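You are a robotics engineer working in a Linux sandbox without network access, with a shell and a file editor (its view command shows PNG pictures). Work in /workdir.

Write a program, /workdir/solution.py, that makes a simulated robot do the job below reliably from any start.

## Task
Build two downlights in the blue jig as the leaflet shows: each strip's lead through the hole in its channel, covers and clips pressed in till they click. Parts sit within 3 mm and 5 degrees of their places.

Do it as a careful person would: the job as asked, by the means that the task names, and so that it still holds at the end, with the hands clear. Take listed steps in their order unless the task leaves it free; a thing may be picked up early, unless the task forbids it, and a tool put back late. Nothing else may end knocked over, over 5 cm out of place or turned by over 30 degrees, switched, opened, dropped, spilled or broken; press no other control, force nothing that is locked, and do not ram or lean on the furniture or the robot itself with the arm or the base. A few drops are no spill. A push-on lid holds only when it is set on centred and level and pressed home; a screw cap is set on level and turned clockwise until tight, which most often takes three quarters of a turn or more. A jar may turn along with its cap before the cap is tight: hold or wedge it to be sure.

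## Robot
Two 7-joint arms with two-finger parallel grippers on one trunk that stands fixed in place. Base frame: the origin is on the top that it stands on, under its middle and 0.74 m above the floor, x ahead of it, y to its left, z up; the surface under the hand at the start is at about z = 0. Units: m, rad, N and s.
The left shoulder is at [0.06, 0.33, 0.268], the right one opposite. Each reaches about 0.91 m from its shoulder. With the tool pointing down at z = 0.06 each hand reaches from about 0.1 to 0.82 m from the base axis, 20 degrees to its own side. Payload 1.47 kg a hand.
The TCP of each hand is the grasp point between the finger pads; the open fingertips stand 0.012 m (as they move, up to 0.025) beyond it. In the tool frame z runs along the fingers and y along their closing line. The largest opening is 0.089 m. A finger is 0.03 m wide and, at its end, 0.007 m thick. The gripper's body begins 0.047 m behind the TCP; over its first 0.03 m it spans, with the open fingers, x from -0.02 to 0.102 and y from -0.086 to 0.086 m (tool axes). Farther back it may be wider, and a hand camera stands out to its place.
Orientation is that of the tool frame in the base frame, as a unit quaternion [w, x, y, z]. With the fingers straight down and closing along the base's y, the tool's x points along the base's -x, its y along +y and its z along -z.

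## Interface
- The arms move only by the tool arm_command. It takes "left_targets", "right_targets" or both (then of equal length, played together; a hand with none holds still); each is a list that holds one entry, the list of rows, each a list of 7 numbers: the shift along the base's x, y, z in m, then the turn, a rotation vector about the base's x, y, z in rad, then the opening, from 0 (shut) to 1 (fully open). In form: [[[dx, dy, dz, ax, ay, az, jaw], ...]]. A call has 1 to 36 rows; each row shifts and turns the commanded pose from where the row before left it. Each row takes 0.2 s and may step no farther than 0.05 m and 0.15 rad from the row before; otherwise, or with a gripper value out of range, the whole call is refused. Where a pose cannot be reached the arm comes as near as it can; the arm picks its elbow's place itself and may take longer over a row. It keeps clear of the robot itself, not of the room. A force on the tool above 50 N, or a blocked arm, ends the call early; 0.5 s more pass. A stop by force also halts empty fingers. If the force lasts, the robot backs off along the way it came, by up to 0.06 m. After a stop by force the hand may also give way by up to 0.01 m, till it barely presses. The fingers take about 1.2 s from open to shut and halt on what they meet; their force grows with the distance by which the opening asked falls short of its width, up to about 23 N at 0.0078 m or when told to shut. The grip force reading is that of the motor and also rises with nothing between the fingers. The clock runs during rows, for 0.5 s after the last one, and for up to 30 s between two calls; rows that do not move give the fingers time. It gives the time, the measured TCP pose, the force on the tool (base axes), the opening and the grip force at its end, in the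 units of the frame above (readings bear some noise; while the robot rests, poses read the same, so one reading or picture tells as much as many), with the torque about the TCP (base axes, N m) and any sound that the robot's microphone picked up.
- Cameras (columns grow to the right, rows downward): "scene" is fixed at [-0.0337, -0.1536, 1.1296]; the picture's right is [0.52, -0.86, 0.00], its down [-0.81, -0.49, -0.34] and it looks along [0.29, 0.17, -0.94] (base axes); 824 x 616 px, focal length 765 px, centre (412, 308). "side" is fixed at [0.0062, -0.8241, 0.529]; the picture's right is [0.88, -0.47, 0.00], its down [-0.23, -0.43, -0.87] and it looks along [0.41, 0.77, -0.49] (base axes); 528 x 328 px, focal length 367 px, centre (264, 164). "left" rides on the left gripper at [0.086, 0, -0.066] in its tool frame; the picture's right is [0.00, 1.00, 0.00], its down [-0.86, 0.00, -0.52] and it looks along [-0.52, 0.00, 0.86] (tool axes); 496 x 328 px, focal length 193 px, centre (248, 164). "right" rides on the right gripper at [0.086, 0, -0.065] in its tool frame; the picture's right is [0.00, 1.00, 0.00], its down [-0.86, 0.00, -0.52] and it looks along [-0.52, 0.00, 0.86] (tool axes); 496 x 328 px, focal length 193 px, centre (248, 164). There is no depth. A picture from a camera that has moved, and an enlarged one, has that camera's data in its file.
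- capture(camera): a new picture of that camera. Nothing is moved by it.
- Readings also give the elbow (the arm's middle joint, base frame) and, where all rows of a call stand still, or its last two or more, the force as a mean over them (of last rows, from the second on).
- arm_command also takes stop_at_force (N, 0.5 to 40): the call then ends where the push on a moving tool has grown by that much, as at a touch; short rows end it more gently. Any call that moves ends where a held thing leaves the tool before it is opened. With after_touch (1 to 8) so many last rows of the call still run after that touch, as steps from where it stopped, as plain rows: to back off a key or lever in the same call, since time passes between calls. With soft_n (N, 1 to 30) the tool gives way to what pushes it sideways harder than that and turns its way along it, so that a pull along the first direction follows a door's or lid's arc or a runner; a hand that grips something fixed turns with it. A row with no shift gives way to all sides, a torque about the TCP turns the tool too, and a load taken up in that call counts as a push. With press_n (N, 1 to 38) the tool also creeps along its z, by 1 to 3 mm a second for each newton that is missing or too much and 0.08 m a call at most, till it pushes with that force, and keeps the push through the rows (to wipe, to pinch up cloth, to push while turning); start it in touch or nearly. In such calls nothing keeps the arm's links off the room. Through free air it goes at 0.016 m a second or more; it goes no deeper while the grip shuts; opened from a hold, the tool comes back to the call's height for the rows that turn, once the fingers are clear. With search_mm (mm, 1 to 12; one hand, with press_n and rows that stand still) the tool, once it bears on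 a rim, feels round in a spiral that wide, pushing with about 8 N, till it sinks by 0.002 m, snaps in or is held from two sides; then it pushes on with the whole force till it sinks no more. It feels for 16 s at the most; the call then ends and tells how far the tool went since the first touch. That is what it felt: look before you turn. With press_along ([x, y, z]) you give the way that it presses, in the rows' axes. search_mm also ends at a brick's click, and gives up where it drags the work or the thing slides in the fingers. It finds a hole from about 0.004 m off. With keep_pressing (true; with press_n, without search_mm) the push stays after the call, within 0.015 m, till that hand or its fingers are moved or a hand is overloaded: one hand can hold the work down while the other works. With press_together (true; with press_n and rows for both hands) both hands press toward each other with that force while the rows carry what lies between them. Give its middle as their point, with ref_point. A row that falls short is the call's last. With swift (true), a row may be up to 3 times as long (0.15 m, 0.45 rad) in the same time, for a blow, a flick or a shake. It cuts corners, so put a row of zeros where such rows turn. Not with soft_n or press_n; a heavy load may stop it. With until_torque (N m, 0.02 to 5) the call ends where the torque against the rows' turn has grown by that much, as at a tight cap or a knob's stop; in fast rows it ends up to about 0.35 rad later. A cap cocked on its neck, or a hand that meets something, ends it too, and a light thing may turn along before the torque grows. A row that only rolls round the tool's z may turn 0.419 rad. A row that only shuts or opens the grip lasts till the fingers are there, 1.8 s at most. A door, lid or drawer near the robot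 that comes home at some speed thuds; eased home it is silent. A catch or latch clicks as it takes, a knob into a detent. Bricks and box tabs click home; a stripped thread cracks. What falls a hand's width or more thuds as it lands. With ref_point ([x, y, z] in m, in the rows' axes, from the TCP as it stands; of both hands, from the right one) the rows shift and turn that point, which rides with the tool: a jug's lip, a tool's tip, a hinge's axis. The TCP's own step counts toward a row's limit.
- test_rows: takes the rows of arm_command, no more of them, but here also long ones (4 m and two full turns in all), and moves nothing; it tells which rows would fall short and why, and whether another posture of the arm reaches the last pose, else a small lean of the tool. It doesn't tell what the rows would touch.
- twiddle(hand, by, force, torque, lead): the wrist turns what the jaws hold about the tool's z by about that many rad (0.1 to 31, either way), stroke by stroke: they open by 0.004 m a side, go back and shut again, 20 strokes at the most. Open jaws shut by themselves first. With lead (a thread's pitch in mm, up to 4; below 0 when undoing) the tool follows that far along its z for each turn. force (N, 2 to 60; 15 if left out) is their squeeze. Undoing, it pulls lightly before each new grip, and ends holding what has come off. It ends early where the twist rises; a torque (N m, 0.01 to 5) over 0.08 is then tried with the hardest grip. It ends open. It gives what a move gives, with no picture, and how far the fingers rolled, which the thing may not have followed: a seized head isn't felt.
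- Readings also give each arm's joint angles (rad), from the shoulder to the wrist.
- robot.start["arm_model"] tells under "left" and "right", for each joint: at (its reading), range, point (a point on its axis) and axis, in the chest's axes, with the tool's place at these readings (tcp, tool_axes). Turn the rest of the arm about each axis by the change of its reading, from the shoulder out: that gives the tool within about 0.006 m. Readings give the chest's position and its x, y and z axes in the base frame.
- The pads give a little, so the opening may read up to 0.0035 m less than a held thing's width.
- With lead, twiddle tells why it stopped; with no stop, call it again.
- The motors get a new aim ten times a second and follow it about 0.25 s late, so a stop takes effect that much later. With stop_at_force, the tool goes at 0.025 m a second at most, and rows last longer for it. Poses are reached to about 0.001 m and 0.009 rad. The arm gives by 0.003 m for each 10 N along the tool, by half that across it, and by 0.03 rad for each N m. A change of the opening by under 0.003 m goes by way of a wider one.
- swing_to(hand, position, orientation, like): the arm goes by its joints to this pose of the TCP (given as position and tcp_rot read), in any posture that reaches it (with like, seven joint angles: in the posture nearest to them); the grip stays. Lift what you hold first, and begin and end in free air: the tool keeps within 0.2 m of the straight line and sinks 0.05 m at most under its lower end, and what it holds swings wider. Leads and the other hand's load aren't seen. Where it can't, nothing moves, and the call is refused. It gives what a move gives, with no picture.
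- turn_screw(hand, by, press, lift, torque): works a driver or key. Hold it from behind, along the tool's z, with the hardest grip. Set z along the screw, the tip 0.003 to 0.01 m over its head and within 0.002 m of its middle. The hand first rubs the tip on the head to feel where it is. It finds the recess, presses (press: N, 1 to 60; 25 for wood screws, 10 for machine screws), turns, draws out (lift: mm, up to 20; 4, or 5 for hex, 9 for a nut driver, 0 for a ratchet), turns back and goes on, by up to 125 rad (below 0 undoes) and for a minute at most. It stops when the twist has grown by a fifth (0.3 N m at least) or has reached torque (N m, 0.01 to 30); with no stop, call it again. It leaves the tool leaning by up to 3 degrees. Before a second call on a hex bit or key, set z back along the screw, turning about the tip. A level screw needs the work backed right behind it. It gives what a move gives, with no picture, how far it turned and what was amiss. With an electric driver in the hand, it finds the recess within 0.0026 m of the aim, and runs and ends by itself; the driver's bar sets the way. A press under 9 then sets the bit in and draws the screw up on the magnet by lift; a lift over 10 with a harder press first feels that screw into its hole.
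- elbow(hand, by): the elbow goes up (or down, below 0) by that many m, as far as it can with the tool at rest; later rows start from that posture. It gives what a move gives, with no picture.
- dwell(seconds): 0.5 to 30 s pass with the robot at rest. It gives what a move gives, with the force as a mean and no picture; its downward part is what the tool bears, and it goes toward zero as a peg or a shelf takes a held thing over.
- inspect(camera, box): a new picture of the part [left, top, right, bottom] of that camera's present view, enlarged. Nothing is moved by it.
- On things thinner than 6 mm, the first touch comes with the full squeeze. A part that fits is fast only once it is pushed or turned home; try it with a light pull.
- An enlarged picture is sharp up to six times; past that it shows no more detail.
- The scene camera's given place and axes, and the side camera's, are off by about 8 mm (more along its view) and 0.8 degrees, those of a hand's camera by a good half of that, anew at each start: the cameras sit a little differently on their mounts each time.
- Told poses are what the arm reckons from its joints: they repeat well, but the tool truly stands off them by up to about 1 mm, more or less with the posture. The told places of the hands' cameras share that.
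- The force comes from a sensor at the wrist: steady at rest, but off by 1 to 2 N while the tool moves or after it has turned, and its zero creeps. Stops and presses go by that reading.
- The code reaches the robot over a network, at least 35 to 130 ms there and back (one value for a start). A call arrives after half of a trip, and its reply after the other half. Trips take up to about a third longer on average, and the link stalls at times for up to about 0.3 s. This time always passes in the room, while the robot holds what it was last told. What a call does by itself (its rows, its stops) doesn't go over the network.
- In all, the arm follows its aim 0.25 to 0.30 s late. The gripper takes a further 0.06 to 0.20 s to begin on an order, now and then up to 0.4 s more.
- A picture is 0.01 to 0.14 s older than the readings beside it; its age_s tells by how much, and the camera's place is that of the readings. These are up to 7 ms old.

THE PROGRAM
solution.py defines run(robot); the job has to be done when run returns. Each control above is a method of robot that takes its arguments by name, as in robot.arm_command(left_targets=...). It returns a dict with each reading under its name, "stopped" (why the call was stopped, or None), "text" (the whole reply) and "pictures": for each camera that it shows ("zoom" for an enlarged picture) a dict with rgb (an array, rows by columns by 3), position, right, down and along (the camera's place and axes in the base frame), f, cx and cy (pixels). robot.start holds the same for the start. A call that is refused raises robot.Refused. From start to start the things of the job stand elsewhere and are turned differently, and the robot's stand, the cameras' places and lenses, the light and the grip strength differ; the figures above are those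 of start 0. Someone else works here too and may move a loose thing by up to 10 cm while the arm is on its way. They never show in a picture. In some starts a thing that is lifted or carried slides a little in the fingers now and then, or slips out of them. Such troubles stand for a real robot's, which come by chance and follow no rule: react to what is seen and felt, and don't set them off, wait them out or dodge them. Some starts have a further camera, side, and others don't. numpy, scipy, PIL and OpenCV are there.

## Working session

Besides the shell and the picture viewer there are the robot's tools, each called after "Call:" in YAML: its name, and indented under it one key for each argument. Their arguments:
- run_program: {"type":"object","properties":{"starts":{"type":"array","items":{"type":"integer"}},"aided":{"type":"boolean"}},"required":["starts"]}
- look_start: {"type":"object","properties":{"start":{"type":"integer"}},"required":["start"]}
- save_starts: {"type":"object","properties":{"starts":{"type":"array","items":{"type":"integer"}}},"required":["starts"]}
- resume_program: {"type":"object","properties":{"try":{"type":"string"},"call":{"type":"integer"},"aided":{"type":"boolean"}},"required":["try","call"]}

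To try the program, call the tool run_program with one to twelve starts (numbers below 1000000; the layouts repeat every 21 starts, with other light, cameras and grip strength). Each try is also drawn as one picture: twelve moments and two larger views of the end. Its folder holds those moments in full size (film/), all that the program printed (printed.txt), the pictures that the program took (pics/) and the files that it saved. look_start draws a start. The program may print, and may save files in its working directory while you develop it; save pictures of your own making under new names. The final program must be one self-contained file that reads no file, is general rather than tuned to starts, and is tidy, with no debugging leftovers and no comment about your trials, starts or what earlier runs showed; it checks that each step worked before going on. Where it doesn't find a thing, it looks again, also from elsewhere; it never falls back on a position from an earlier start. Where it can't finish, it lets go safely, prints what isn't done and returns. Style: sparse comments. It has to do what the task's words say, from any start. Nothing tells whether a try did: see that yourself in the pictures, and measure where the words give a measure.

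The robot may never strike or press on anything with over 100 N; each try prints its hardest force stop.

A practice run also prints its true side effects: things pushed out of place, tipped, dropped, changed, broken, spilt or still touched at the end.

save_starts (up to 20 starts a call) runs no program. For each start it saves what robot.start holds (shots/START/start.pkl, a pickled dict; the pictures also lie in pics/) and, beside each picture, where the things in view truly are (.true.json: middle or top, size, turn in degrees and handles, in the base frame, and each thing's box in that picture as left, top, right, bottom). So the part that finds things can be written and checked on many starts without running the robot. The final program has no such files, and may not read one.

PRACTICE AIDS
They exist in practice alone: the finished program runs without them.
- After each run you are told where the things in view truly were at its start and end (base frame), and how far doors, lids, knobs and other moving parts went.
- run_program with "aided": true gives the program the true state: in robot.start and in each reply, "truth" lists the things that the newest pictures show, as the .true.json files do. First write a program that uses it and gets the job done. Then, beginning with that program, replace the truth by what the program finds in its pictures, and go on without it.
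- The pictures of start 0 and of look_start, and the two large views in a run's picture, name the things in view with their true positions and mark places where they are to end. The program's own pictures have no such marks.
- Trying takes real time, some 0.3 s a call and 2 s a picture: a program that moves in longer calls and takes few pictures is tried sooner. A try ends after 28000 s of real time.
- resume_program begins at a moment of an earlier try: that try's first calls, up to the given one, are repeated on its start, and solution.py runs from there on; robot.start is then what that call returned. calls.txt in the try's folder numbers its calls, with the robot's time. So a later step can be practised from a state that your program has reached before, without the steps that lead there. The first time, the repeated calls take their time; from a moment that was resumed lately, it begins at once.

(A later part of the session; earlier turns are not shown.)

```bash
cd /workdir && cat src/c_vision.py src/d_find.py
```

```text
# ---------------------------------------------------------------- pictures and outline fitting

class Picture:
    """One picture with its camera's pose, and the gripper's solids that stand in its way."""

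    def __init__(self, shot, correction, screen):
        self.rgb = np.ascontiguousarray(shot["rgb"], np.uint8)
        self.f, self.middle = shot["f"], np.array([shot["cx"], shot["cy"]]) - 0.5
        self.size = np.array(self.rgb.shape[1::-1])
        self.told, self.correction = camera_pose(shot), correction
        self.T = self.told @ correction
        self.screen = screen

    @property
    def eye(self):
        return self.T[:3, 3]

    def local(self, points):
        return (points - self.eye) @ self.T[:3, :3]

    def project(self, points):
        c = self.local(points)
        return c[..., :2] * (self.f / np.maximum(c[..., 2:], 0.005)) + self.middle

    def frames(self, uv, border=2):
        return ((uv >= border) & (uv < self.size - 1 - border)).all(-1)

    def shows(self, points):
        points = np.reshape(points, (-1, 3))
        return self.frames(self.project(points)) & ~self.screen.hide(self.eye, points)

    def rays(self, uv):
        d = (np.asarray(uv) - self.middle) / self.f @ self.T[:3, :2].T + self.T[:3, 2]
        return d / np.linalg.norm(d, axis=-1, keepdims=True)

    def ground(self, uv, height=0.0):
        rays = self.rays(uv)
        return self.eye + rays * (height - self.eye[2]) / np.minimum(rays[..., 2:], -0.01)

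    def around(self, points, border):
        """The part of the picture round some points, smoothed."""
        uv = self.project(points)
        low = np.clip(uv.min(0) - border, 0, self.size - 8).astype(int)
        high = np.clip(uv.max(0) + border, low + 8, self.size).astype(int)
        part = copy.copy(self)
        part.rgb = cv2.GaussianBlur(self.rgb[low[1]:high[1], low[0]:high[0]].astype(np.float32), (0, 0), 0.7)
        part.middle, part.size = self.middle - low, high - low
        return part


def camera_pose(shot):
    u, _, v = np.linalg.svd(np.array([shot["right"], shot["down"], shot["along"]]).T)
    return pose(shot["position"], u @ v)


def sample(image, uv):
    uv = np.asarray(uv, np.float32)
    return cv2.remap(image, uv[..., 0], uv[..., 1], cv2.INTER_LINEAR, borderMode=cv2.BORDER_REPLICATE)


def outline_points(shape, T, picture, screen):
    """Visible points along a shape's outlines, with their outward normals in the picture and their outline."""
    ends, owner = [], []
    for index, (corners, _, sides) in enumerate(shape.outlines):
        world = apply(T, corners)
        if (sides @ (unit(picture.eye - world[0]) @ T[:3, :3]) < 0.03).any():
            continue
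        hull = cv2.convexHull(picture.project(world).astype(np.float32), returnPoints=False).ravel().tolist()
        ends.append(world[[hull, hull[1:] + hull[:1]]])
        owner += [index] * len(hull)
    if not ends:
        return np.empty((0, 3)), np.empty((0, 2)), np.empty(0, int)
    a, b = np.concatenate(ends, 1)
    run = picture.project(b) - picture.project(a)
    length = np.linalg.norm(run, axis=1) + 1e-9
    count = np.minimum(length / 6 + 0.65, 40).astype(int)
    edge = np.repeat(np.arange(len(a)), count)
    share = (np.arange(len(edge)) - (np.cumsum(count) - count)[edge] + 0.5) / count[edge]
    points = a[edge] + share[:, None] * (b - a)[edge]
    keep = picture.frames(picture.project(points), 3)
    keep[keep] = ~Boxes.join([screen, shape.core.at(T)]).hide(picture.eye, points[keep])
    edge = edge[keep]
    return points[keep], (run[:, ::-1] * [1, -1] / length[:, None])[edge], np.array(owner)[edge]


def nearest_edges(image, uv, normals, colours, reach):
    """Offset along each normal to the best edge within reach pixels, and that edge's contrast."""
    step = 0.5 if reach < 6 else 1.0
    lag = int(1 / step)
    count = int(reach / step) + 1 + lag
    offsets = np.arange(-count, count + 1) * step
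    line = uv[:, None] + offsets[:, None] * normals[:, None]
    aside = 1.2 * normals[:, None, ::-1] * [1, -1]
    profile = (sample(image, line + aside) + sample(image, line - aside)) / 2
    drop = profile[:, :-2 * lag] - profile[:, 2 * lag:]
    contrast = (drop @ colours[:, :, None])[..., 0]
    any_colour = ~colours.any(1)
    contrast[any_colour] = np.abs(drop[any_colour] @ BRIGHT) + 2 * np.abs(drop[any_colour] @ RED)
    offsets = offsets[lag + 1:-lag - 1]
    before, here, after = contrast[:, :-2], contrast[:, 1:-1], contrast[:, 2:]
    peaks = np.maximum(here, 0) * ((here >= before) & (here > after))
    best = np.arange(len(uv)), np.argmax(peaks * np.exp(-0.7 * (offsets / reach) ** 2), 1)
    shift = 0.5 * (before - after)[best] / np.minimum((before - 2 * here + after)[best], -1e-3)
    return offsets[best[1]] + step * np.clip(shift, -1, 1), peaks[best]


class Fit:
    """A fitted pose; support is the share of the visible outline that lies on an edge."""

    def __init__(self, T, firmness, hits, main):
        self.T, self.firmness, self.count = T, firmness, len(hits)
        self.support = float(hits.sum() / max(len(hits), 25))
        self.belief = min(self.support + 0.2, (self.support + 2 * hits[main].sum() / max(main.sum(), 10)) / 3)


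def spread(shift, angle):
    """Standard deviations of a pose along and about three axes, from millimetres and degrees."""
    return np.concatenate([np.ones(3) * shift * MM, np.ones(3) * angle * DEG])


LOOSE = spread(20, 20)
STANDING = spread((20, 20, 0.02), (0.02, 0.02, 20))


def fit_pose(shape, guess, pictures, doubt=LOOSE, reach=0.005, others=Boxes.of(), slack=0.0, axes=np.eye(3)):
    """Moves a guessed pose till the shape's outlines lie on the pictures' edges."""
    colours = np.array([colour for _, colour, _ in shape.outlines], np.float32)
    views = []
    corners = apply(guess, shape.corners)
    for picture in pictures:
        if picture.frames(picture.project(corners)).any():
            scale = picture.f / max(picture.local(guess[:3, 3])[2], 0.03)
            screen = Boxes.join([picture.screen, others]).before(picture.eye, guess[:3, 3], shape.radius + reach)
            views.append((picture.around(corners, 12 + 2.5 * reach * scale), screen, scale))
    T, glare = guess.copy(), 0.2
    stiffness = np.append(1 / doubt, 1 / 0.15) ** 2
    hits, owners = [], []
    for shrink in (1, 0.7, 0.45, 0.25, 0.12, 0, 0):
        off = np.array([T[:3, 3] - guess[:3, 3], rotvec(T[:3, :3] @ guess[:3, :3].T)]) @ axes
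        H, g = np.diag(stiffness), -stiffness * np.append(off, glare - 0.2)
        hits, owners = [], []
        for picture, screen, scale in views:
            points, normals, owner = outline_points(shape, T, picture, screen)
            if not len(points):
                continue
            pixels = max(reach * shrink * scale, 2.5 + slack * scale)
            miss, contrast = nearest_edges(picture.rgb, picture.project(points), normals, colours[owner], pixels)
            c = picture.local(points)
            across = np.column_stack([normals, -(normals * c[:, :2]).sum(1) / c[:, 2]]) * (picture.f / c[:, 2:])
            across = across @ picture.T[:3, :3].T @ axes
            J = np.column_stack([across, cross((points - T[:3, 3]) @ axes, across), colours[owner].sum(1)])
            miss = miss - glare * J[:, 6]
            trust = np.clip((contrast - 2) / 10, 0, 1)
            step = np.zeros(7)
            for _ in range(3):
                weight = trust / (1 + ((miss - J @ step) / (0.3 * pixels)) ** 2) ** 2
                own = (J.T * weight) @ J
                step = np.linalg.solve(own + np.diag(stiffness + 0.05 * np.diag(own)), (J.T * weight) @ miss)
            H += own
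            g += (J.T * weight) @ miss
            hits.extend((contrast > 5) & (np.abs(miss) < 1 + slack * scale))
            owners.extend(owner)
        step = np.linalg.solve(H, g)
        T, glare = pose(T[:3, 3] + axes @ step[:3], rot(axes @ step[3:6]) @ T[:3, :3]), glare + step[6]
    return Fit(T, H[:6, :6], np.array(hits, bool), np.array(owners, int) < shape.main)


class Plan:
    """A grid over the bench, on which pictures are laid out as seen from straight above."""

    def __init__(self, low, high, cell):
        self.low, self.cell = np.array(low[:2], float), cell
        self.size = tuple(np.maximum(np.ceil((np.array(high[:2]) - self.low) / cell), 1).astype(int).tolist())

    def view(self, picture, height=0.0, image=None):
        steps = np.array([EX * self.cell, EY * self.cell, [*self.low, height] - picture.eye])
        lens = np.array([[picture.f, 0, picture.middle[0]], [0, picture.f, picture.middle[1]], [0, 0, 1]])
        return cv2.warpPerspective(picture.rgb if image is None else image, lens @ (steps @ picture.T[:3, :3]).T,
                                   self.size, flags=cv2.INTER_LINEAR | cv2.WARP_INVERSE_MAP)

    def place(self, cells):
        return self.low + np.asarray(cells) * self.cell

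    def cells(self, points):
        return (np.asarray(points)[..., :2] - self.low) / self.cell

    def rectangle(self, contour):
        """Middle, length, width and direction of the least rectangle round a contour."""
        middle, (a, b), angle = cv2.minAreaRect(contour)
        if a < b:
            a, b, angle = b, a, angle + 90
        return self.place(middle), a * self.cell, b * self.cell, angle * DEG


def tidy_mask(mask, close=0, drop=0):
    mask = mask.astype(np.uint8)
    for operation, size in ((cv2.MORPH_CLOSE, close), (cv2.MORPH_OPEN, drop)):
        if size:
            mask = cv2.morphologyEx(mask, operation, cv2.getStructuringElement(cv2.MORPH_ELLIPSE, (size, size)))
    return mask


def blobs(mask):
    return sorted(cv2.findContours(mask, cv2.RETR_EXTERNAL, cv2.CHAIN_APPROX_SIMPLE)[0], key=cv2.contourArea)[::-1]


# ---------------------------------------------------------------- finding things

def spot_jig(picture):
    """The jig's rough pose from the pattern of its yellow guides, and how well that pattern matched."""
    plan = Plan((0, -0.5), (0.7, 0.6), 0.002)
    r, g, b = cv2.split(cv2.blur(plan.view(picture, 0.037), (3, 3)).astype(np.float32))
    yellow = np.clip((np.minimum(r, g) - b) / (g + 20) * 4 - 1, 0, 1)
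    blue = cv2.blur(((b > 1.05 * g) & (b > 1.3 * r)).astype(np.float32), (60, 90)) > 0.3
    guides = np.array([corners.mean(0) for corners, _, _ in JIG.outlines])
    padded, best = np.pad(cv2.GaussianBlur(yellow, (0, 0), 1.5), 70), (None, 0.0)
    for yaw in np.arange(-45, 46) * DEG:
        spots = np.round(apply(turn(EZ, yaw), guides)[:, :2] / plan.cell).astype(int) + 70
        match = sum(padded[v:v + plan.size[1], u:u + plan.size[0]] for u, v in spots) * blue / len(spots)
        _, score, _, cell = cv2.minMaxLoc(match)
        if score > best[1]:
            best = flat(*plan.place(cell), 0, yaw), score
    return best


def solve_mount(pictures, fits):
    """A camera's true place on its mount, and the jig's pose, from the jig as seen from several sides."""
    seen = [inv(picture.T) @ fit.T for picture, fit in zip(pictures, fits)]
    weights = [np.linalg.cholesky(fit.firmness / fit.count).T for fit in fits]

    def unpack(x):
        return pose(x[:3], rot(x[3:6])), flat(*x[6:8], 0, x[8])

    def misses(x):
        mount, jig = unpack(x)
        errors = [inv(picture.told @ mount @ view) @ jig for picture, view in zip(pictures, seen)]
        return np.ravel([w @ [*e[:3, 3], *rotvec(e[:3, :3])] for w, e in zip(weights, errors)]
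                        + [0.1 * x[:6] / spread(6, 0.5)])

    x = np.array([0, 0, 0, 0, 0, 0, *fits[0].T[:2, 3], yaw_of(fits[0].T)])
    for _ in range(4):
        J = np.column_stack([(misses(x + d) - misses(x)) / 1e-5 for d in np.eye(9) * 1e-5])
        x -= np.linalg.lstsq(J, misses(x), rcond=None)[0]
    return unpack(x)


def channels(rgb):
    return cv2.split(cv2.blur(rgb, (3, 3)).astype(np.float32))


def is_mat(r, g, b):
    return (g > 1.15 * r + 1) & (g > 1.06 * b + 1)


def is_red(r, g, b):
    return (r > 1.75 * g + 5) & (r > 1.7 * b + 5)


def mat_corners(picture):
    """The least and greatest x and y at which a picture shows the bench's mat."""
    plan = Plan((-0.3, -1), (1.1, 1.1), 0.004)
    mat = tidy_mask(plan.view(picture, 0, is_mat(*channels(picture.rgb)).astype(np.uint8)), drop=7)
    cells = [blob[:, 0] for blob in blobs(mat) if cv2.contourArea(blob) > 300]
    return [plan.place(end(np.vstack(cells), 0)) for end in (np.min, np.max)] if cells else []


def solids(things):
    return Boxes.join(thing.boxes for thing in things)


def best_views(shape, T, pictures, count=4):
    corners = apply(T, shape.corners)
    worth = [p.shows(corners).mean() ** 2 * p.f / norm(p.eye - T[:3, 3]) ** 2 for p in pictures]
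    return [pictures[i] for i in np.argsort(worth)[::-1][:count] if worth[i] > 0]


def find_furniture(pictures, low, high):
    """The leaflet, rack, clip holder and cartons, by the colour of the places where no picture shows mat."""
    plan = Plan(low, high, 0.002)
    votes = 0
    for picture in pictures:
        r, g, b = channels(picture.rgb)
        mat = is_mat(r, g, b)
        level = np.median(g[mat]) if mat.any() else 120
        brown = (r > 1.2 * g) & (r < 1.8 * g) & (g > 1.25 * b)
        masks = mat, (np.maximum(r, b) < 0.6 * level) & ~brown, brown, np.minimum(r, b) > 1.1 * level, b > 1.3 * r
        votes = votes + np.array([plan.view(picture, 0, mask.astype(np.uint8)) for mask in masks])
    colour = np.where(votes[0] > 0, 0, votes.argmax(0))
    dark, brown, white = ([plan.rectangle(c) for c in blobs(tidy_mask(colour == i, 5, 17))] for i in (1, 2, 3))
    found = []
    for shape, patches, size in ((RACK, dark, (0.194, 0.122)), (HOLDER, brown, (0.18, 0.046))):
        fits = [fit_pose(shape, T, best_views(shape, T, pictures), STANDING, 0.012)
                for middle, *sides, angle in patches if norm(np.subtract(sides, size)) < 0.04
                for T in [flat(*middle, 0, angle % math.pi - 90 * DEG)]]
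        found += [Thing(shape, fit.T) for fit in sorted(fits, key=lambda fit: fit.support)[-1:]]
    for middle, length, width, angle in white[:1]:
        if length > 0.35:
            found.append(Thing(LEAFLET, flat(*middle, 0, angle % math.pi - 90 * DEG) @ pose(-EX * width / 2)))
    for patch in blobs(tidy_mask((colour == 2) | (colour == 3), 5, 31)):
        middle, length, width, angle = plan.rectangle(patch)
        u, v, across, down = cv2.boundingRect(patch)
        if (colour[v:v + down, u:u + across] == 2).mean() > 0.15:
            x, y = length / 2 / MM, width / 2 / MM
            found.append(Thing(Shape("carton", Boxes.of((-x, x, -y, y, 0, 85))), flat(*middle, 0, angle)))
    return found


def bright_bars(picture):
    """Oblong bright patches and holes, as they fall on the bench: middle, length, width, direction."""
    white = cv2.GaussianBlur(cv2.min(picture.rgb[..., 0], picture.rgb[..., 2]), (0, 0), 0.6)
    mat = is_mat(*channels(picture.rgb))
    level = np.median(white[mat]) if mat.any() else 90
    for factor, bridge in ((1.5, 0), (1.75, 0), (1.25, 0), (2.05, 0), (1.15, 9), (1.5, 9)):
        mask = tidy_mask(white > factor * level, bridge)
        for contour in cv2.findContours(mask, cv2.RETR_LIST, cv2.CHAIN_APPROX_SIMPLE)[0]:
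            if max(cv2.boundingRect(contour)[2:]) < 50:
                continue
            hull = (picture.ground(cv2.convexHull(contour)[:, 0])[:, :2] / MM).astype(np.float32)
            middle, length, width, angle = Plan((0, 0), (0, 0), MM).rectangle(hull)
            if 0.105 < length < 0.19 and cv2.contourArea(hull) * MM ** 2 > 0.85 * length * (width - 2 * MM):
                yield middle, length, width, angle


def resting(shape, T, others):
    """The nearest pose in which a part rests flat on the bench or on a plate, or None if there is none near."""
    up = max((T[:3, :3] @ up for up in shape.rests), key=lambda up: up[2])
    T = pose(T[:3, 3], aligning(up, EZ) @ T[:3, :3])
    plates = others.near(T[:3, 3] * [1, 1, 0], MM)
    tops = [top for top in (plates.centre + plates.reach())[:, 2] if top < 0.02]
    drop = shape.boxes.at(T).lowest() - max(tops, default=0)
    return raised(T, -drop) if up[2] > math.cos(25 * DEG) and abs(drop) < 0.008 else None


def settle(shape, guess, pictures, others, reach=0.005, slack=0.0):
    """Fits a part, and holds it to a resting pose unless a free one fits clearly better."""
    free = fit_pose(shape, guess, pictures, LOOSE, reach, others, slack)
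    if free.support < 0.3:
        return free
    free = fit_pose(shape, free.T, pictures, LOOSE, 0.002, others, slack)
    rest = resting(shape, free.T, others)
    if rest is None:
        return free
    level = fit_pose(shape, rest, pictures, STANDING, min(reach, 0.004), others, slack)
    body = shape.boxes.at(free.T)
    propped = body.gap(others) < 1.5 * MM and body.lowest() > shape.boxes.at(rest).lowest() - 1.5 * MM
    return level if level.support > free.support - (0.05 if propped else 0.2) else free


# What a bar may be: shape, length and range of width in mm, range of height in mm, poses relative to the bar.
BARS = (
    (HOUSING, 122, (22, 35), (38, 75), [pose((0, s * 0.026, -0.048)) for s in SIDES]),
    (HOUSING, 141, (98, 112), (38, 75), [pose(EZ * -0.048)]),
    (REFLECTOR, 119, (22, 36), (5, 70), [pose()]),
    (COVER, 127, (33, 46), (0, 70), [pose()]),
    (STRIP, 112, (11, 19), (15, 85), [pose()]),
    (STRIP, 112, (0, 19), (-5, 70), [turn(EX, s * a * DEG) for s in SIDES for a in (50, 80)]))


def find_parts(pictures, known, inside):
    """Housings, strips, reflectors and covers that the pictures show, other than the known things."""
    bars = [(norm(bar[0] - picture.eye[:2]), picture, *bar) for picture in pictures for bar in bright_bars(picture)]
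    bars.sort(key=lambda bar: bar[0])
    things, doubtful = list(known), []

    def lacking(shape):
        return sum(thing.shape is shape for thing in things) < PARTS[shape]

    def admit(new):
        if (lacking(new.shape) and new.boxes.lowest() > -0.006 and new.boxes.gap(solids(things)) > -0.006
                and not any(thing.holds(new.position) for thing in things)):
            things.append(new)

    for shape, size, widths, heights, ways in BARS:
        tried = []
        for _, picture, middle, length, width, angle in bars:
            scale = size * MM / length
            place = picture.eye + scale * ([*middle, 0] - picture.eye)
            repeats = [seen_in for seen_in, spot in tried if norm(spot - place) < 0.015]
            if not (widths[0] <= width * scale / MM < widths[1] and heights[0] < place[2] / MM < heights[1]
                    and lacking(shape) and inside(place) and picture not in repeats and len(repeats) < 3
                    and not any(thing.holds(place) for thing in things)):
                continue
            tried.append((picture, place))
            views, others = best_views(shape, flat(*place, angle) @ ways[0], pictures), solids(things)
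            fits = [settle(shape, flat(*place, angle) @ way, views, others, slack=0.3 * MM) for way in ways]
            fit = max(fits, key=lambda fit: fit.belief - 0.2 * (tilt_of(fit.T) > 90 * DEG))
            DEBUG(shape.name, place, fit, shape.boxes.at(fit.T).gap(others))
            if fit.belief > 0.82:
                admit(Thing(shape, fit.T))
            elif fit.belief > 0.55:
                doubtful.append((fit.belief, Thing(shape, fit.T)))
    for _, thing in sorted(doubtful, key=lambda entry: -entry[0]):
        admit(thing)
    return things[len(known):]


def red_spots(pictures):
    """Places where the lines of sight to red patches of a clip's size meet, the best attested first."""
    lines = []
    for index, picture in enumerate(pictures):
        _, _, stats, middles = cv2.connectedComponentsWithStats(tidy_mask(is_red(*channels(picture.rgb)), drop=3))
        for area, middle in zip(stats[1:, 4], middles[1:]):
            size = area * (picture.local(picture.ground(middle))[2] / picture.f / MM) ** 2
            if 30 < size < 900:
                lines.append((index, picture.eye, picture.ground(middle) - picture.eye, size))
    spots = []
    while lines:
        view, eye, ray, size = (np.array(column) for column in zip(*lines))
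        heights = np.arange(0, 81)[:, None, None] * MM
        points = eye + ray * (1 - heights / eye[:, 2:])
        spacing = np.linalg.norm(points[:, :, None] - points[:, None], axis=3)
        votes = (np.exp(-(spacing / 0.004) ** 2) * (view[:, None] != view)) @ size * np.sqrt(size)
        level, line = np.unravel_index(votes.argmax(), votes.shape)
        if votes[level, line] < 100:
            break
        close = spacing[level, line] < 0.008
        spots.append(np.average(points[level, close], 0, size[close] ** 2))
        lines = [entry for entry, used in zip(lines, close) if not used]
    return spots


CLIP_TAB = np.array(list(itertools.product((-1.2, 1.2), (-8.5, 0, 8.5), (6, 11, 16)))) * MM
CLIP_STEEL = np.array([*itertools.product((-2.5, 2.5), (-8, 0, 8), (-5, 0)),
                       *itertools.product((0,), (-4.5, 0, 4.5), (-9, -12.5, -16))]) * MM
CLIP_TURNS = np.array([rot(EZ * yaw * DEG) @ rot(EY * pitch * DEG) @ rot(EZ * roll * DEG)
                       for pitch in range(0, 151, 15) for roll in range(0, 180, 15)
                       for yaw in np.arange(0, 360, 10 / max(math.sin(pitch * DEG), 0.01))])


def clip_likeness(poses, pictures, others):
    """For each pose of a clip, how well red and steel colours lie where its tab and blade would."""
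    points = np.vstack([CLIP_TAB, CLIP_STEEL]) @ poses[:, :3, :3].transpose(0, 2, 1) + poses[:, None, :3, 3]
    is_tab = np.arange(points.shape[1]) < len(CLIP_TAB)
    middle, total = points.mean((0, 1)), 0
    for picture in pictures:
        part = picture.around(points[::7].reshape(-1, 3), 8)
        r, g, b = cv2.split(part.rgb + 8)
        red = np.clip((r / g - 1.45) * 3, 0, 1)
        steel = np.clip(1.7 - 9 * np.maximum(np.abs(np.log(r / g) - 0.06), np.abs(np.log(b / g) + 0.03)), 0, 1)
        uv = part.project(points)
        screen = Boxes.join([picture.screen, others]).before(picture.eye, middle, 0.03)
        ground = part.ground(np.indices(red.shape)[::-1, ::4, ::4].reshape(2, -1).T, middle[2])
        hidden = screen.hide(picture.eye, ground).reshape(red[::4, ::4].shape).astype(np.float32)
        match = np.where(is_tab, sample(red + 0.2 * steel, uv), sample(steel + 0.3 * red, uv))
        total = total + (match + (0.5 - match) * sample(hidden, uv / 4)).mean(1)
    buried = (points[..., 2] < -0.002) | (others.near(middle, 0.03).grown(-MM).distances(points.reshape(-1, 3))
                                          == 0).any(0).reshape(points.shape[:2])
    return total / len(pictures) - buried.mean(1)


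def fit_clip(spot, pictures, others, slack=0.0):
    """The best fit of a clip whose red tab lies at a spot; its belief also counts the colours."""
    views = best_views(CLIP, pose(spot), pictures, 5)
    if not views:
        return None
    poses = np.tile(pose(), (len(CLIP_TURNS), 1, 1))
    poses[:, :3, :3], poses[:, :3, 3] = CLIP_TURNS, spot - CLIP_TURNS @ CLIP_TAB.mean(0)
    guesses = []
    for T in poses[np.argsort(-clip_likeness(poses, views, others))[:80]]:
        if all(min(apart(T, G)[1], apart(T, G @ HALF_TURN)[1]) > 28 * DEG for G in guesses):
            guesses.append(T)
    fits = [settle(CLIP, T, views, others, 0.003, slack) for T in guesses[:4]]
    for fit in fits:
        fit.belief = (fit.support + 2 * clip_likeness(fit.T[None], views, others)[0]) / 3
    return max(fits, key=lambda fit: fit.belief)


def find_clips(pictures, known, inside):
    things = list(known)
    for spot in red_spots(pictures):
        if sum(thing.shape is CLIP for thing in things) == PARTS[CLIP]:
            break
        taken = any(thing.shape is CLIP and thing.holds(spot, 0.002) for thing in things)
        if inside(spot) and not taken and solids(things).grown(-MM).distances(spot[None]).min() > 0:
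            fit = fit_clip(spot, pictures, solids(things), 0.3 * MM)
            DEBUG("clip", spot, fit, 0)
            if fit and fit.belief > 0.55:
                things.append(Thing(CLIP, fit.T))
    return things[len(known):]
```

```bash
cd /workdir && cat src/e_arm.py src/f_cell.py
```

```text
# ---------------------------------------------------------------- moving an arm

class Setback(Exception):
    """A step failed; a new look and a new attempt may mend it."""


class Space:
    """The room that one arm has, with its hand and load, among solids and the other arm's links."""

    def __init__(self, chain, hand, solid, balls):
        self.chain, self.hand, self.solid, self.balls = chain, hand, solid, balls
        self.apart_from_foot = np.linalg.norm(solid.centre[:, :2] - chain.shoulder[:2], axis=1) > 0.01

    def slack(self, q, hand_margin=0.022):
        """By how much a posture is clearer than it must be, and the tool's pose."""
        T, centres, radii = self.chain.body(q)
        hand = self.hand.at(T)
        links, own = self.solid.distances(centres) - radii, hand.distances(centres[:11]) - radii[:11]
        between = np.linalg.norm(centres[9:, None] - centres[:3], axis=2) - radii[9:, None] - radii[:3]
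        across = np.linalg.norm(centres[:, None] - self.balls[0], axis=2) - radii[:, None] - self.balls[1]
        gaps = [links[self.apart_from_foot, 3:].min() - 0.02, links[7:].min() - 0.008, own.min() - 0.005,
                between.min(), across.min() - 0.02, (hand.distances(self.balls[0]) - self.balls[1]).min() - 0.015]
        if hand_margin:
            gaps.append(hand.gap(self.solid, 0.04) - hand_margin)
        return min(gaps), T

    def follows(self, q, start, end):
        """The posture after a straight move of the tool, or None if the links cannot follow it."""
        for share in np.linspace(0, 1, 2 + int(apart(start, end)[0] / 0.04))[1:]:
            before, q = q, self.chain.solve(pose(start[:3, 3] + share * (end - start)[:3, 3], end[:3, :3]), q)
            if q is None or np.abs(q - before).max() > 0.6 or self.slack(q, 0)[0] < 0:
                return None
        return q

    def posture(self, hover, goal=None):
        """A clear posture at hover from which the tool can go straight to goal."""
        for q in self.chain.postures(hover):
            if self.slack(q, 0)[0] > 0 and (goal is None or self.follows(q, hover, goal) is not None):
                return q
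        return None

    def swings(self, a, b):
        """Whether the joints can go straight from one posture to another; a tight end must be left steadily."""
        (slack_a, A), (slack_b, B) = self.slack(a), self.slack(b)
        length = np.abs(b - a) @ [0.45, 0.45, 0.3, 0.35, 0.2, 0.25, 0.1]
        shares = np.linspace(0, 1, 3 + int(length / 0.025))[1:-1]
        line = B[:3, 3] - A[:3, 3] + 1e-9
        for share in np.concatenate([shares[i::4] for i in (2, 0, 1, 3)]):
            slack, T = self.slack(a + share * (b - a))
            way = T[:3, 3] - A[:3, 3]
            need = min(0, slack_a - 0.002 + 0.05 * share * length, slack_b - 0.002 + 0.05 * (1 - share) * length)
            if (slack < need or T[2, 3] < min(A[2, 3], B[2, 3]) - 0.04
                    or norm(way - line * np.clip(way @ line / (line @ line), 0, 1)) > 0.18):
                return False
        return True

    def detours(self, a, b, random):
        for height, q in itertools.product((0.05, 0.13), (a, b)):
            yield self.chain.solve(raised(self.chain.forward(q)[0], height), q)
        for i in range(90):
            q = a + random.random() * (b - a)
            upright = np.array([q[0] + q[2], -0.2, 0, 1.9, 0, 1.4, q[6]])
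            q = q + random.random() * (upright - q) + random.normal(0, 0.05 + 0.006 * i, 7)
            yield np.clip(q, self.chain.low, self.chain.high)

    def route(self, a, b, random, direct=True):
        """Postures that lead from a to b by straight swings."""
        if direct and self.swings(a, b):
            return [b]
        trees = [[a]], [[b]]
        for q in self.detours(a, b, random):
            if q is None or self.slack(q)[0] < 0:
                continue
            joined = []
            for tree in trees:
                nearest = sorted(tree, key=lambda path: 2 * len(path) + np.abs(path[-1] - q).sum())[:4]
                path = next((path + [q] for path in nearest if self.swings(path[-1], q)), None)
                if path:
                    tree.append(path)
                    joined.append(path)
            if len(joined) == 2:
                return joined[0][1:] + joined[1][-2::-1]
        return None


class Arm:
    """One arm with its gripper and camera; load is the held thing, in the tool's frame."""

    def __init__(self, cell, name):
        start = cell.robot.start
        self.cell, self.robot, self.name = cell, cell.robot, name
        self.chain = Chain(start, name)
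        self.side = np.sign(self.chain.shoulder[1])
        self.lens = Picture(start["pictures"][name], pose(), Boxes.of())
        self.mount, self.correction = inv(self.pose) @ self.lens.told, pose()
        self.jaw, self.load, self.rest = self.opening, None, self.q

    @property
    def pose(self):
        return pose(self.cell.state[self.name + "_position"], from_quaternion(self.cell.state[self.name + "_tcp_rot"]))

    @property
    def q(self):
        return np.array(self.cell.state[self.name + "_joint angles"])

    @property
    def opening(self):
        return max(self.cell.state[self.name + "_gripper_width"], 0)

    @property
    def other(self):
        return next(arm for arm in self.cell.arms if arm is not self)

    def hand(self):
        return Boxes.join([hand_boxes(self.opening)] + ([self.load.boxes] if self.load else []))

    def space(self, hand, other_q=None, solid=None):
        T, *balls = self.other.chain.body(self.other.rest if other_q is None else other_q)
        return Space(self.chain, hand, Boxes.join([solid or self.cell.solid(), self.other.hand().at(T)]), balls)

    def call(self, control, **arguments):
        self.cell.state = control(**arguments)
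        return self.cell.state

    def rows(self, rows, **options):
        rows = [[*map(float, row), min(self.jaw / FULL_OPENING, 1.0)] for row in rows]
        return self.call(self.robot.arm_command, **{self.name + "_targets": [rows]}, **options)

    def grip(self, opening):
        if opening != self.jaw:
            self.jaw = float(opening)
            self.rows(np.zeros((1, 6)))

    def glide(self, goal, step=0.02, still=2, **options):
        """A straight move; the rows at its end let the arm come to rest."""
        start = self.pose
        way = np.concatenate([goal[:3, 3] - start[:3, 3], rotvec(goal[:3, :3] @ start[:3, :3].T)])
        count = min(1 + int(max(norm(way[:3]) / step, norm(way[3:]) / 0.1)), 36 - still)
        return self.rows([way / count] * count + [np.zeros(6)] * still, **options)

    def swing(self, q, goal=None):
        """Goes to a posture along a clear route; goal is the exact pose that the posture stands for."""
        for direct in (True, False):
            route = self.space(self.hand(), self.other.q).route(self.q, q, self.cell.random, direct)
            if route is None:
                break
            try:
                for posture in route:
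                    T = goal if posture is q and goal is not None else self.chain.forward(posture)[0]
                    reply = self.call(self.robot.swing_to, hand=self.name, position=T[:3, 3].tolist(),
                                      orientation=to_quaternion(T[:3, :3]), like=posture.tolist())
                    if reply["stopped"]:
                        raise Setback(reply["stopped"])
                self.call(self.robot.dwell, seconds=0.5)
                return
            except self.robot.Refused:
                continue
        raise Setback(f"the {self.name} arm found no way")

    def park(self):
        if np.abs(self.q - self.rest).max() > 0.15:
            self.swing(self.rest)

    def shot(self, box):
        return self.robot.inspect(camera=self.name, box=[float(v) for v in box])["pictures"]["zoom"]

    def picture(self, shot):
        return Picture(shot, self.correction, Boxes.join(hand_boxes(a.opening).at(a.pose) for a in self.cell.arms))

    def close_up(self, points, border=0.008):
        """A picture enlarged round some points."""
        self.lens.T = self.pose @ self.mount @ self.correction
        size = self.lens.size
        uv = np.clip(self.lens.project((points[:, None] + block(*[-border, border] * 3)).reshape(-1, 3)), 0, size)
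        half = size / 2 * np.clip((np.ptp(uv, axis=0) / size).max(), 1 / 5, 1)
        middle = np.clip((uv.min(0) + uv.max(0)) / 2, half, size - half)
        return self.picture(self.shot([*(middle - half), *(middle + half)]))

    def panorama(self):
        """The whole view at twice the resolution, joined from its four quarters."""
        w, h = self.lens.size / 2
        tiles = [[self.shot([u, v, u + w, v + h]) for u in (0, w)] for v in (0, h)]
        rgb = np.vstack([np.hstack([tile["rgb"] for tile in row]) for row in tiles])
        return self.picture(dict(tiles[0][0], rgb=rgb))


# ---------------------------------------------------------------- the work cell and what is known of it

def aimed(eye, target, heading):
    """A camera at eye that looks at target, with the top of its picture toward heading."""
    level = rot(EZ * heading) @ np.array([-EY, -EX, -EZ]).T
    return pose(eye, aligning(-EZ, unit(target - eye)) @ level)


class Cell:
    """The robot, the bench and the things on it. Walls stand at the bench's left and far edges."""

    def __init__(self, robot):
        self.robot, self.state = robot, robot.start
        self.random = np.random.default_rng(0)
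        self.arms = [Arm(self, name) for name in HANDS]
        feet = [ARM_FOOT.at(pose(arm.chain.shoulder * [1, 1, 0])) for arm in self.arms]
        self.stand = Thing(Shape("stand", Boxes.join([STAND, *feet])), pose())
        links = np.vstack([arm.chain.body(arm.q)[1][:, :2] for arm in self.arms])
        self.low, self.high = links.min(0) - 0.06, links.max(0) + 0.06
        self.things, self.fitted, self.unseen, self.jig = [self.stand], [], [], None

    def solid(self, *without):
        x, y = self.high / MM + 10
        room = Boxes.of((-2000, 2000, -2000, 2000, -500, 0), (x, x + 500, -2000, 2000, 0, 2000),
                        (-2000, 2000, y, y + 500, 0, 2000), *self.unseen)
        return Boxes.join([room.at(pose(EZ * -1e-4)), self.others(*without)])

    def others(self, *without):
        return solids(thing for thing in self.things if thing not in without)

    def loose(self, shape=None):
        return [t for t in self.things if t.shape in PARTS and t not in self.fitted and shape in (None, t.shape)]

    def missing(self):
        return [shape for shape, count in PARTS.items() if sum(t.shape is shape for t in self.things) < count]

    def inside(self, point):
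        return (point[:2] > self.low).all() and (point[:2] < self.high).all()

    def widen(self, picture, doubt):
        for corner in mat_corners(picture):
            self.low, self.high = np.minimum(self.low, corner + doubt), np.maximum(self.high, corner - doubt)

    def choose_rests(self):
        for arm in self.arms:
            space = arm.space(hand_boxes(FULL_OPENING))
            postures = [np.array([arm.side * bearing * DEG * arm.chain.axes[0, 2], -0.6, 0, 2.2, 0, 1.54, 0])
                        for bearing in (45, 35, 25, 15, 5)]
            arm.rest = max(postures, key=lambda q: min(space.slack(q)[0], 0.004))

    def go_to_view(self, arms, cameras):
        """Brings one of the arms' cameras to the first of some poses that it can take, and returns that arm."""
        hand = hand_boxes(FULL_OPENING)
        spaces = {arm: arm.space(hand) for arm in arms}
        failures = 0
        for camera, arm in itertools.product(cameras, arms):
            T = camera @ inv(arm.mount)
            q = spaces[arm].posture(T) if hand.at(T).gap(spaces[arm].solid, 0.03) > 0.025 else None
            if q is None or q[3] > 2.85:
                continue
            try:
                arm.other.park()
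                arm.swing(q, T)
                arm.grip(FULL_OPENING)
                return arm
            except Setback:
                failures += 1
                if failures == 2:
                    break
        return None

    def overview(self, x, y, height=0.38, aside=(0, 0)):
        """A wide picture of a place from above, or from as near to that as an arm can come; in a list."""
        target = np.array([x, y, 0])
        arms = sorted(self.arms, key=lambda arm: abs(norm(target - arm.chain.shoulder * [1, 1, 0]) - 0.3))
        bearing = math.atan2(y - arms[0].chain.shoulder[1], x - arms[0].chain.shoulder[0])
        shifts = [np.zeros(3)] + [rot(EZ * (bearing + a * DEG)) @ EX * far
                                  for far in (0.06, 0.12, 0.2) for a in (0, 50, -50, 100, -100, 180)]
        cameras = [aimed(target + [*aside, height] + shift, target, heading)
                   for shift in shifts for heading in (bearing / 2, bearing + 1.2, bearing - 1.2)]
        arm = self.go_to_view(arms, cameras)
        return [arm.panorama()] if arm else []

    def tour(self, aside=(0, 0)):
        """Pictures of the whole bench."""
        pictures = []
        for far, left in ((0, 2), (0, 3), (0, 4), (1, 4), (1, 3), (1, 2), (1, 1), (1, 0), (0, 0), (0, 1)):
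            y = np.linspace(self.low[1] + 0.17, self.high[1] - 0.17, 5)[left]
            for picture in self.overview(self.high[0] - 0.26 if far else 0.2, y, aside=aside):
                self.widen(picture, 0.012)
                self.choose_rests()
                pictures.append(picture)
        return pictures

    def calibrate(self, arm):
        """Finds how a hand's camera sits on its mount, by looking at the jig from several sides."""
        pictures, fits = [], []
        for bearing, lean, distance, aside, ahead in (
                (60, 31, 0.24, 0, 0), (0, 10, 0.26, 0.13, 0), (0, 10, 0.26, -0.13, 0), (-60, 31, 0.36, 0, 0.08),
                (-125, 31, 0.22, 0, 0.03), (-150, 20, 0.33, 0, 0.04), (-90, 25, 0.27, 0, 0.03), (25, 25, 0.3, 0, 0.03),
                (-40, 20, 0.25, 0, 0.02)):
            frame = flat(*self.jig.position, bearing * DEG * arm.side)
            target = apply(frame, [ahead, aside * arm.side, 0.03])
            away = frame[:3, :3] @ rot(EY * lean * DEG) @ EZ
            cameras = [aimed(target + away * (distance + more), target, yaw_of(frame)) for more in (0, 0.04)]
            if len(pictures) < 6 and self.go_to_view([arm], cameras):
                pictures.append(arm.close_up(apply(self.jig.T, ring(-70, 70, -115, 115, 36) * MM)))
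        for reach, least in ((0.014, 0.5), (0.006, 0.6), (0.002, 0.7)):
            fits = [(picture, fit_pose(JIG, self.jig.T, [picture], reach=reach)) for picture in pictures]
            fits = [(picture, fit) for picture, fit in fits if fit.support > least]
            if fits:
                arm.correction, self.jig.T = solve_mount(*zip(*fits))
            for picture in pictures:
                picture.T = picture.told @ arm.correction
        if len(fits) < 3:
            raise Setback(f"the {arm.name} camera could not be calibrated on the jig")

    def explore(self):
        """Learns the bench, the jig, the cameras' mounts and all things. Till then the hands keep high."""
        for shot in self.robot.start["pictures"].values():
            if shot["along"][2] < -0.7:
                self.widen(Picture(shot, pose(), Boxes.of()), 0.03)
        far, low_things = self.high[0] / MM, (-200, 2000, -2000, 2000, 0, 80)
        self.unseen = [low_things, (far - 130, 2000, -2000, 2000, 0, 260), (far - 200, 2000, -2000, 2000, 0, 170)]
        self.choose_rests()
        pictures = self.tour()
        jig, match = max((spot_jig(picture) for picture in pictures), key=lambda spot: spot[1], default=(None, 0))
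        if match < 0.4:
            raise Setback("the jig was not found")
        self.jig = Thing(JIG, jig)
        self.things = [self.stand, self.jig] + find_furniture(pictures, self.low, self.high)
        if any(thing.shape is LEAFLET for thing in self.things):
            self.unseen = [low_things]
        for arm in self.arms[::-1]:
            own = [picture for picture in pictures if picture.correction is arm.correction]
            self.calibrate(arm)
            for picture in own:
                picture.T = picture.told @ arm.correction
        self.things = [self.stand, self.jig] + find_furniture(pictures, self.low, self.high)
        self.unseen.remove(low_things)
        self.update(pictures, [])

    def update(self, pictures, stale):
        """Forgets the stale things and finds in the pictures whatever is then lacking."""
        self.things = [thing for thing in self.things if thing not in stale]
        self.things += find_parts(pictures, self.things, self.inside)
        self.things += find_clips(pictures, self.things, self.inside)

    def look_round(self, point, radius=0.16):
        """Finds the loose parts near a point anew."""
        start = self.random.random() * math.pi
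        pictures = [picture for a in start + np.arange(3) * 120 * DEG
                    for picture in self.overview(*point[:2], 0.3, (0.09 * math.cos(a), 0.09 * math.sin(a)))]
        self.update(pictures, [thing for thing in self.loose() if norm((thing.position - point)[:2]) < radius
                               and sum(picture.shows(thing.boxes.corners()).mean() for picture in pictures) > 1.5])

    def look_everywhere(self):
        self.update(self.tour(self.random.uniform(-0.06, 0.06, 2)), self.loose())
```

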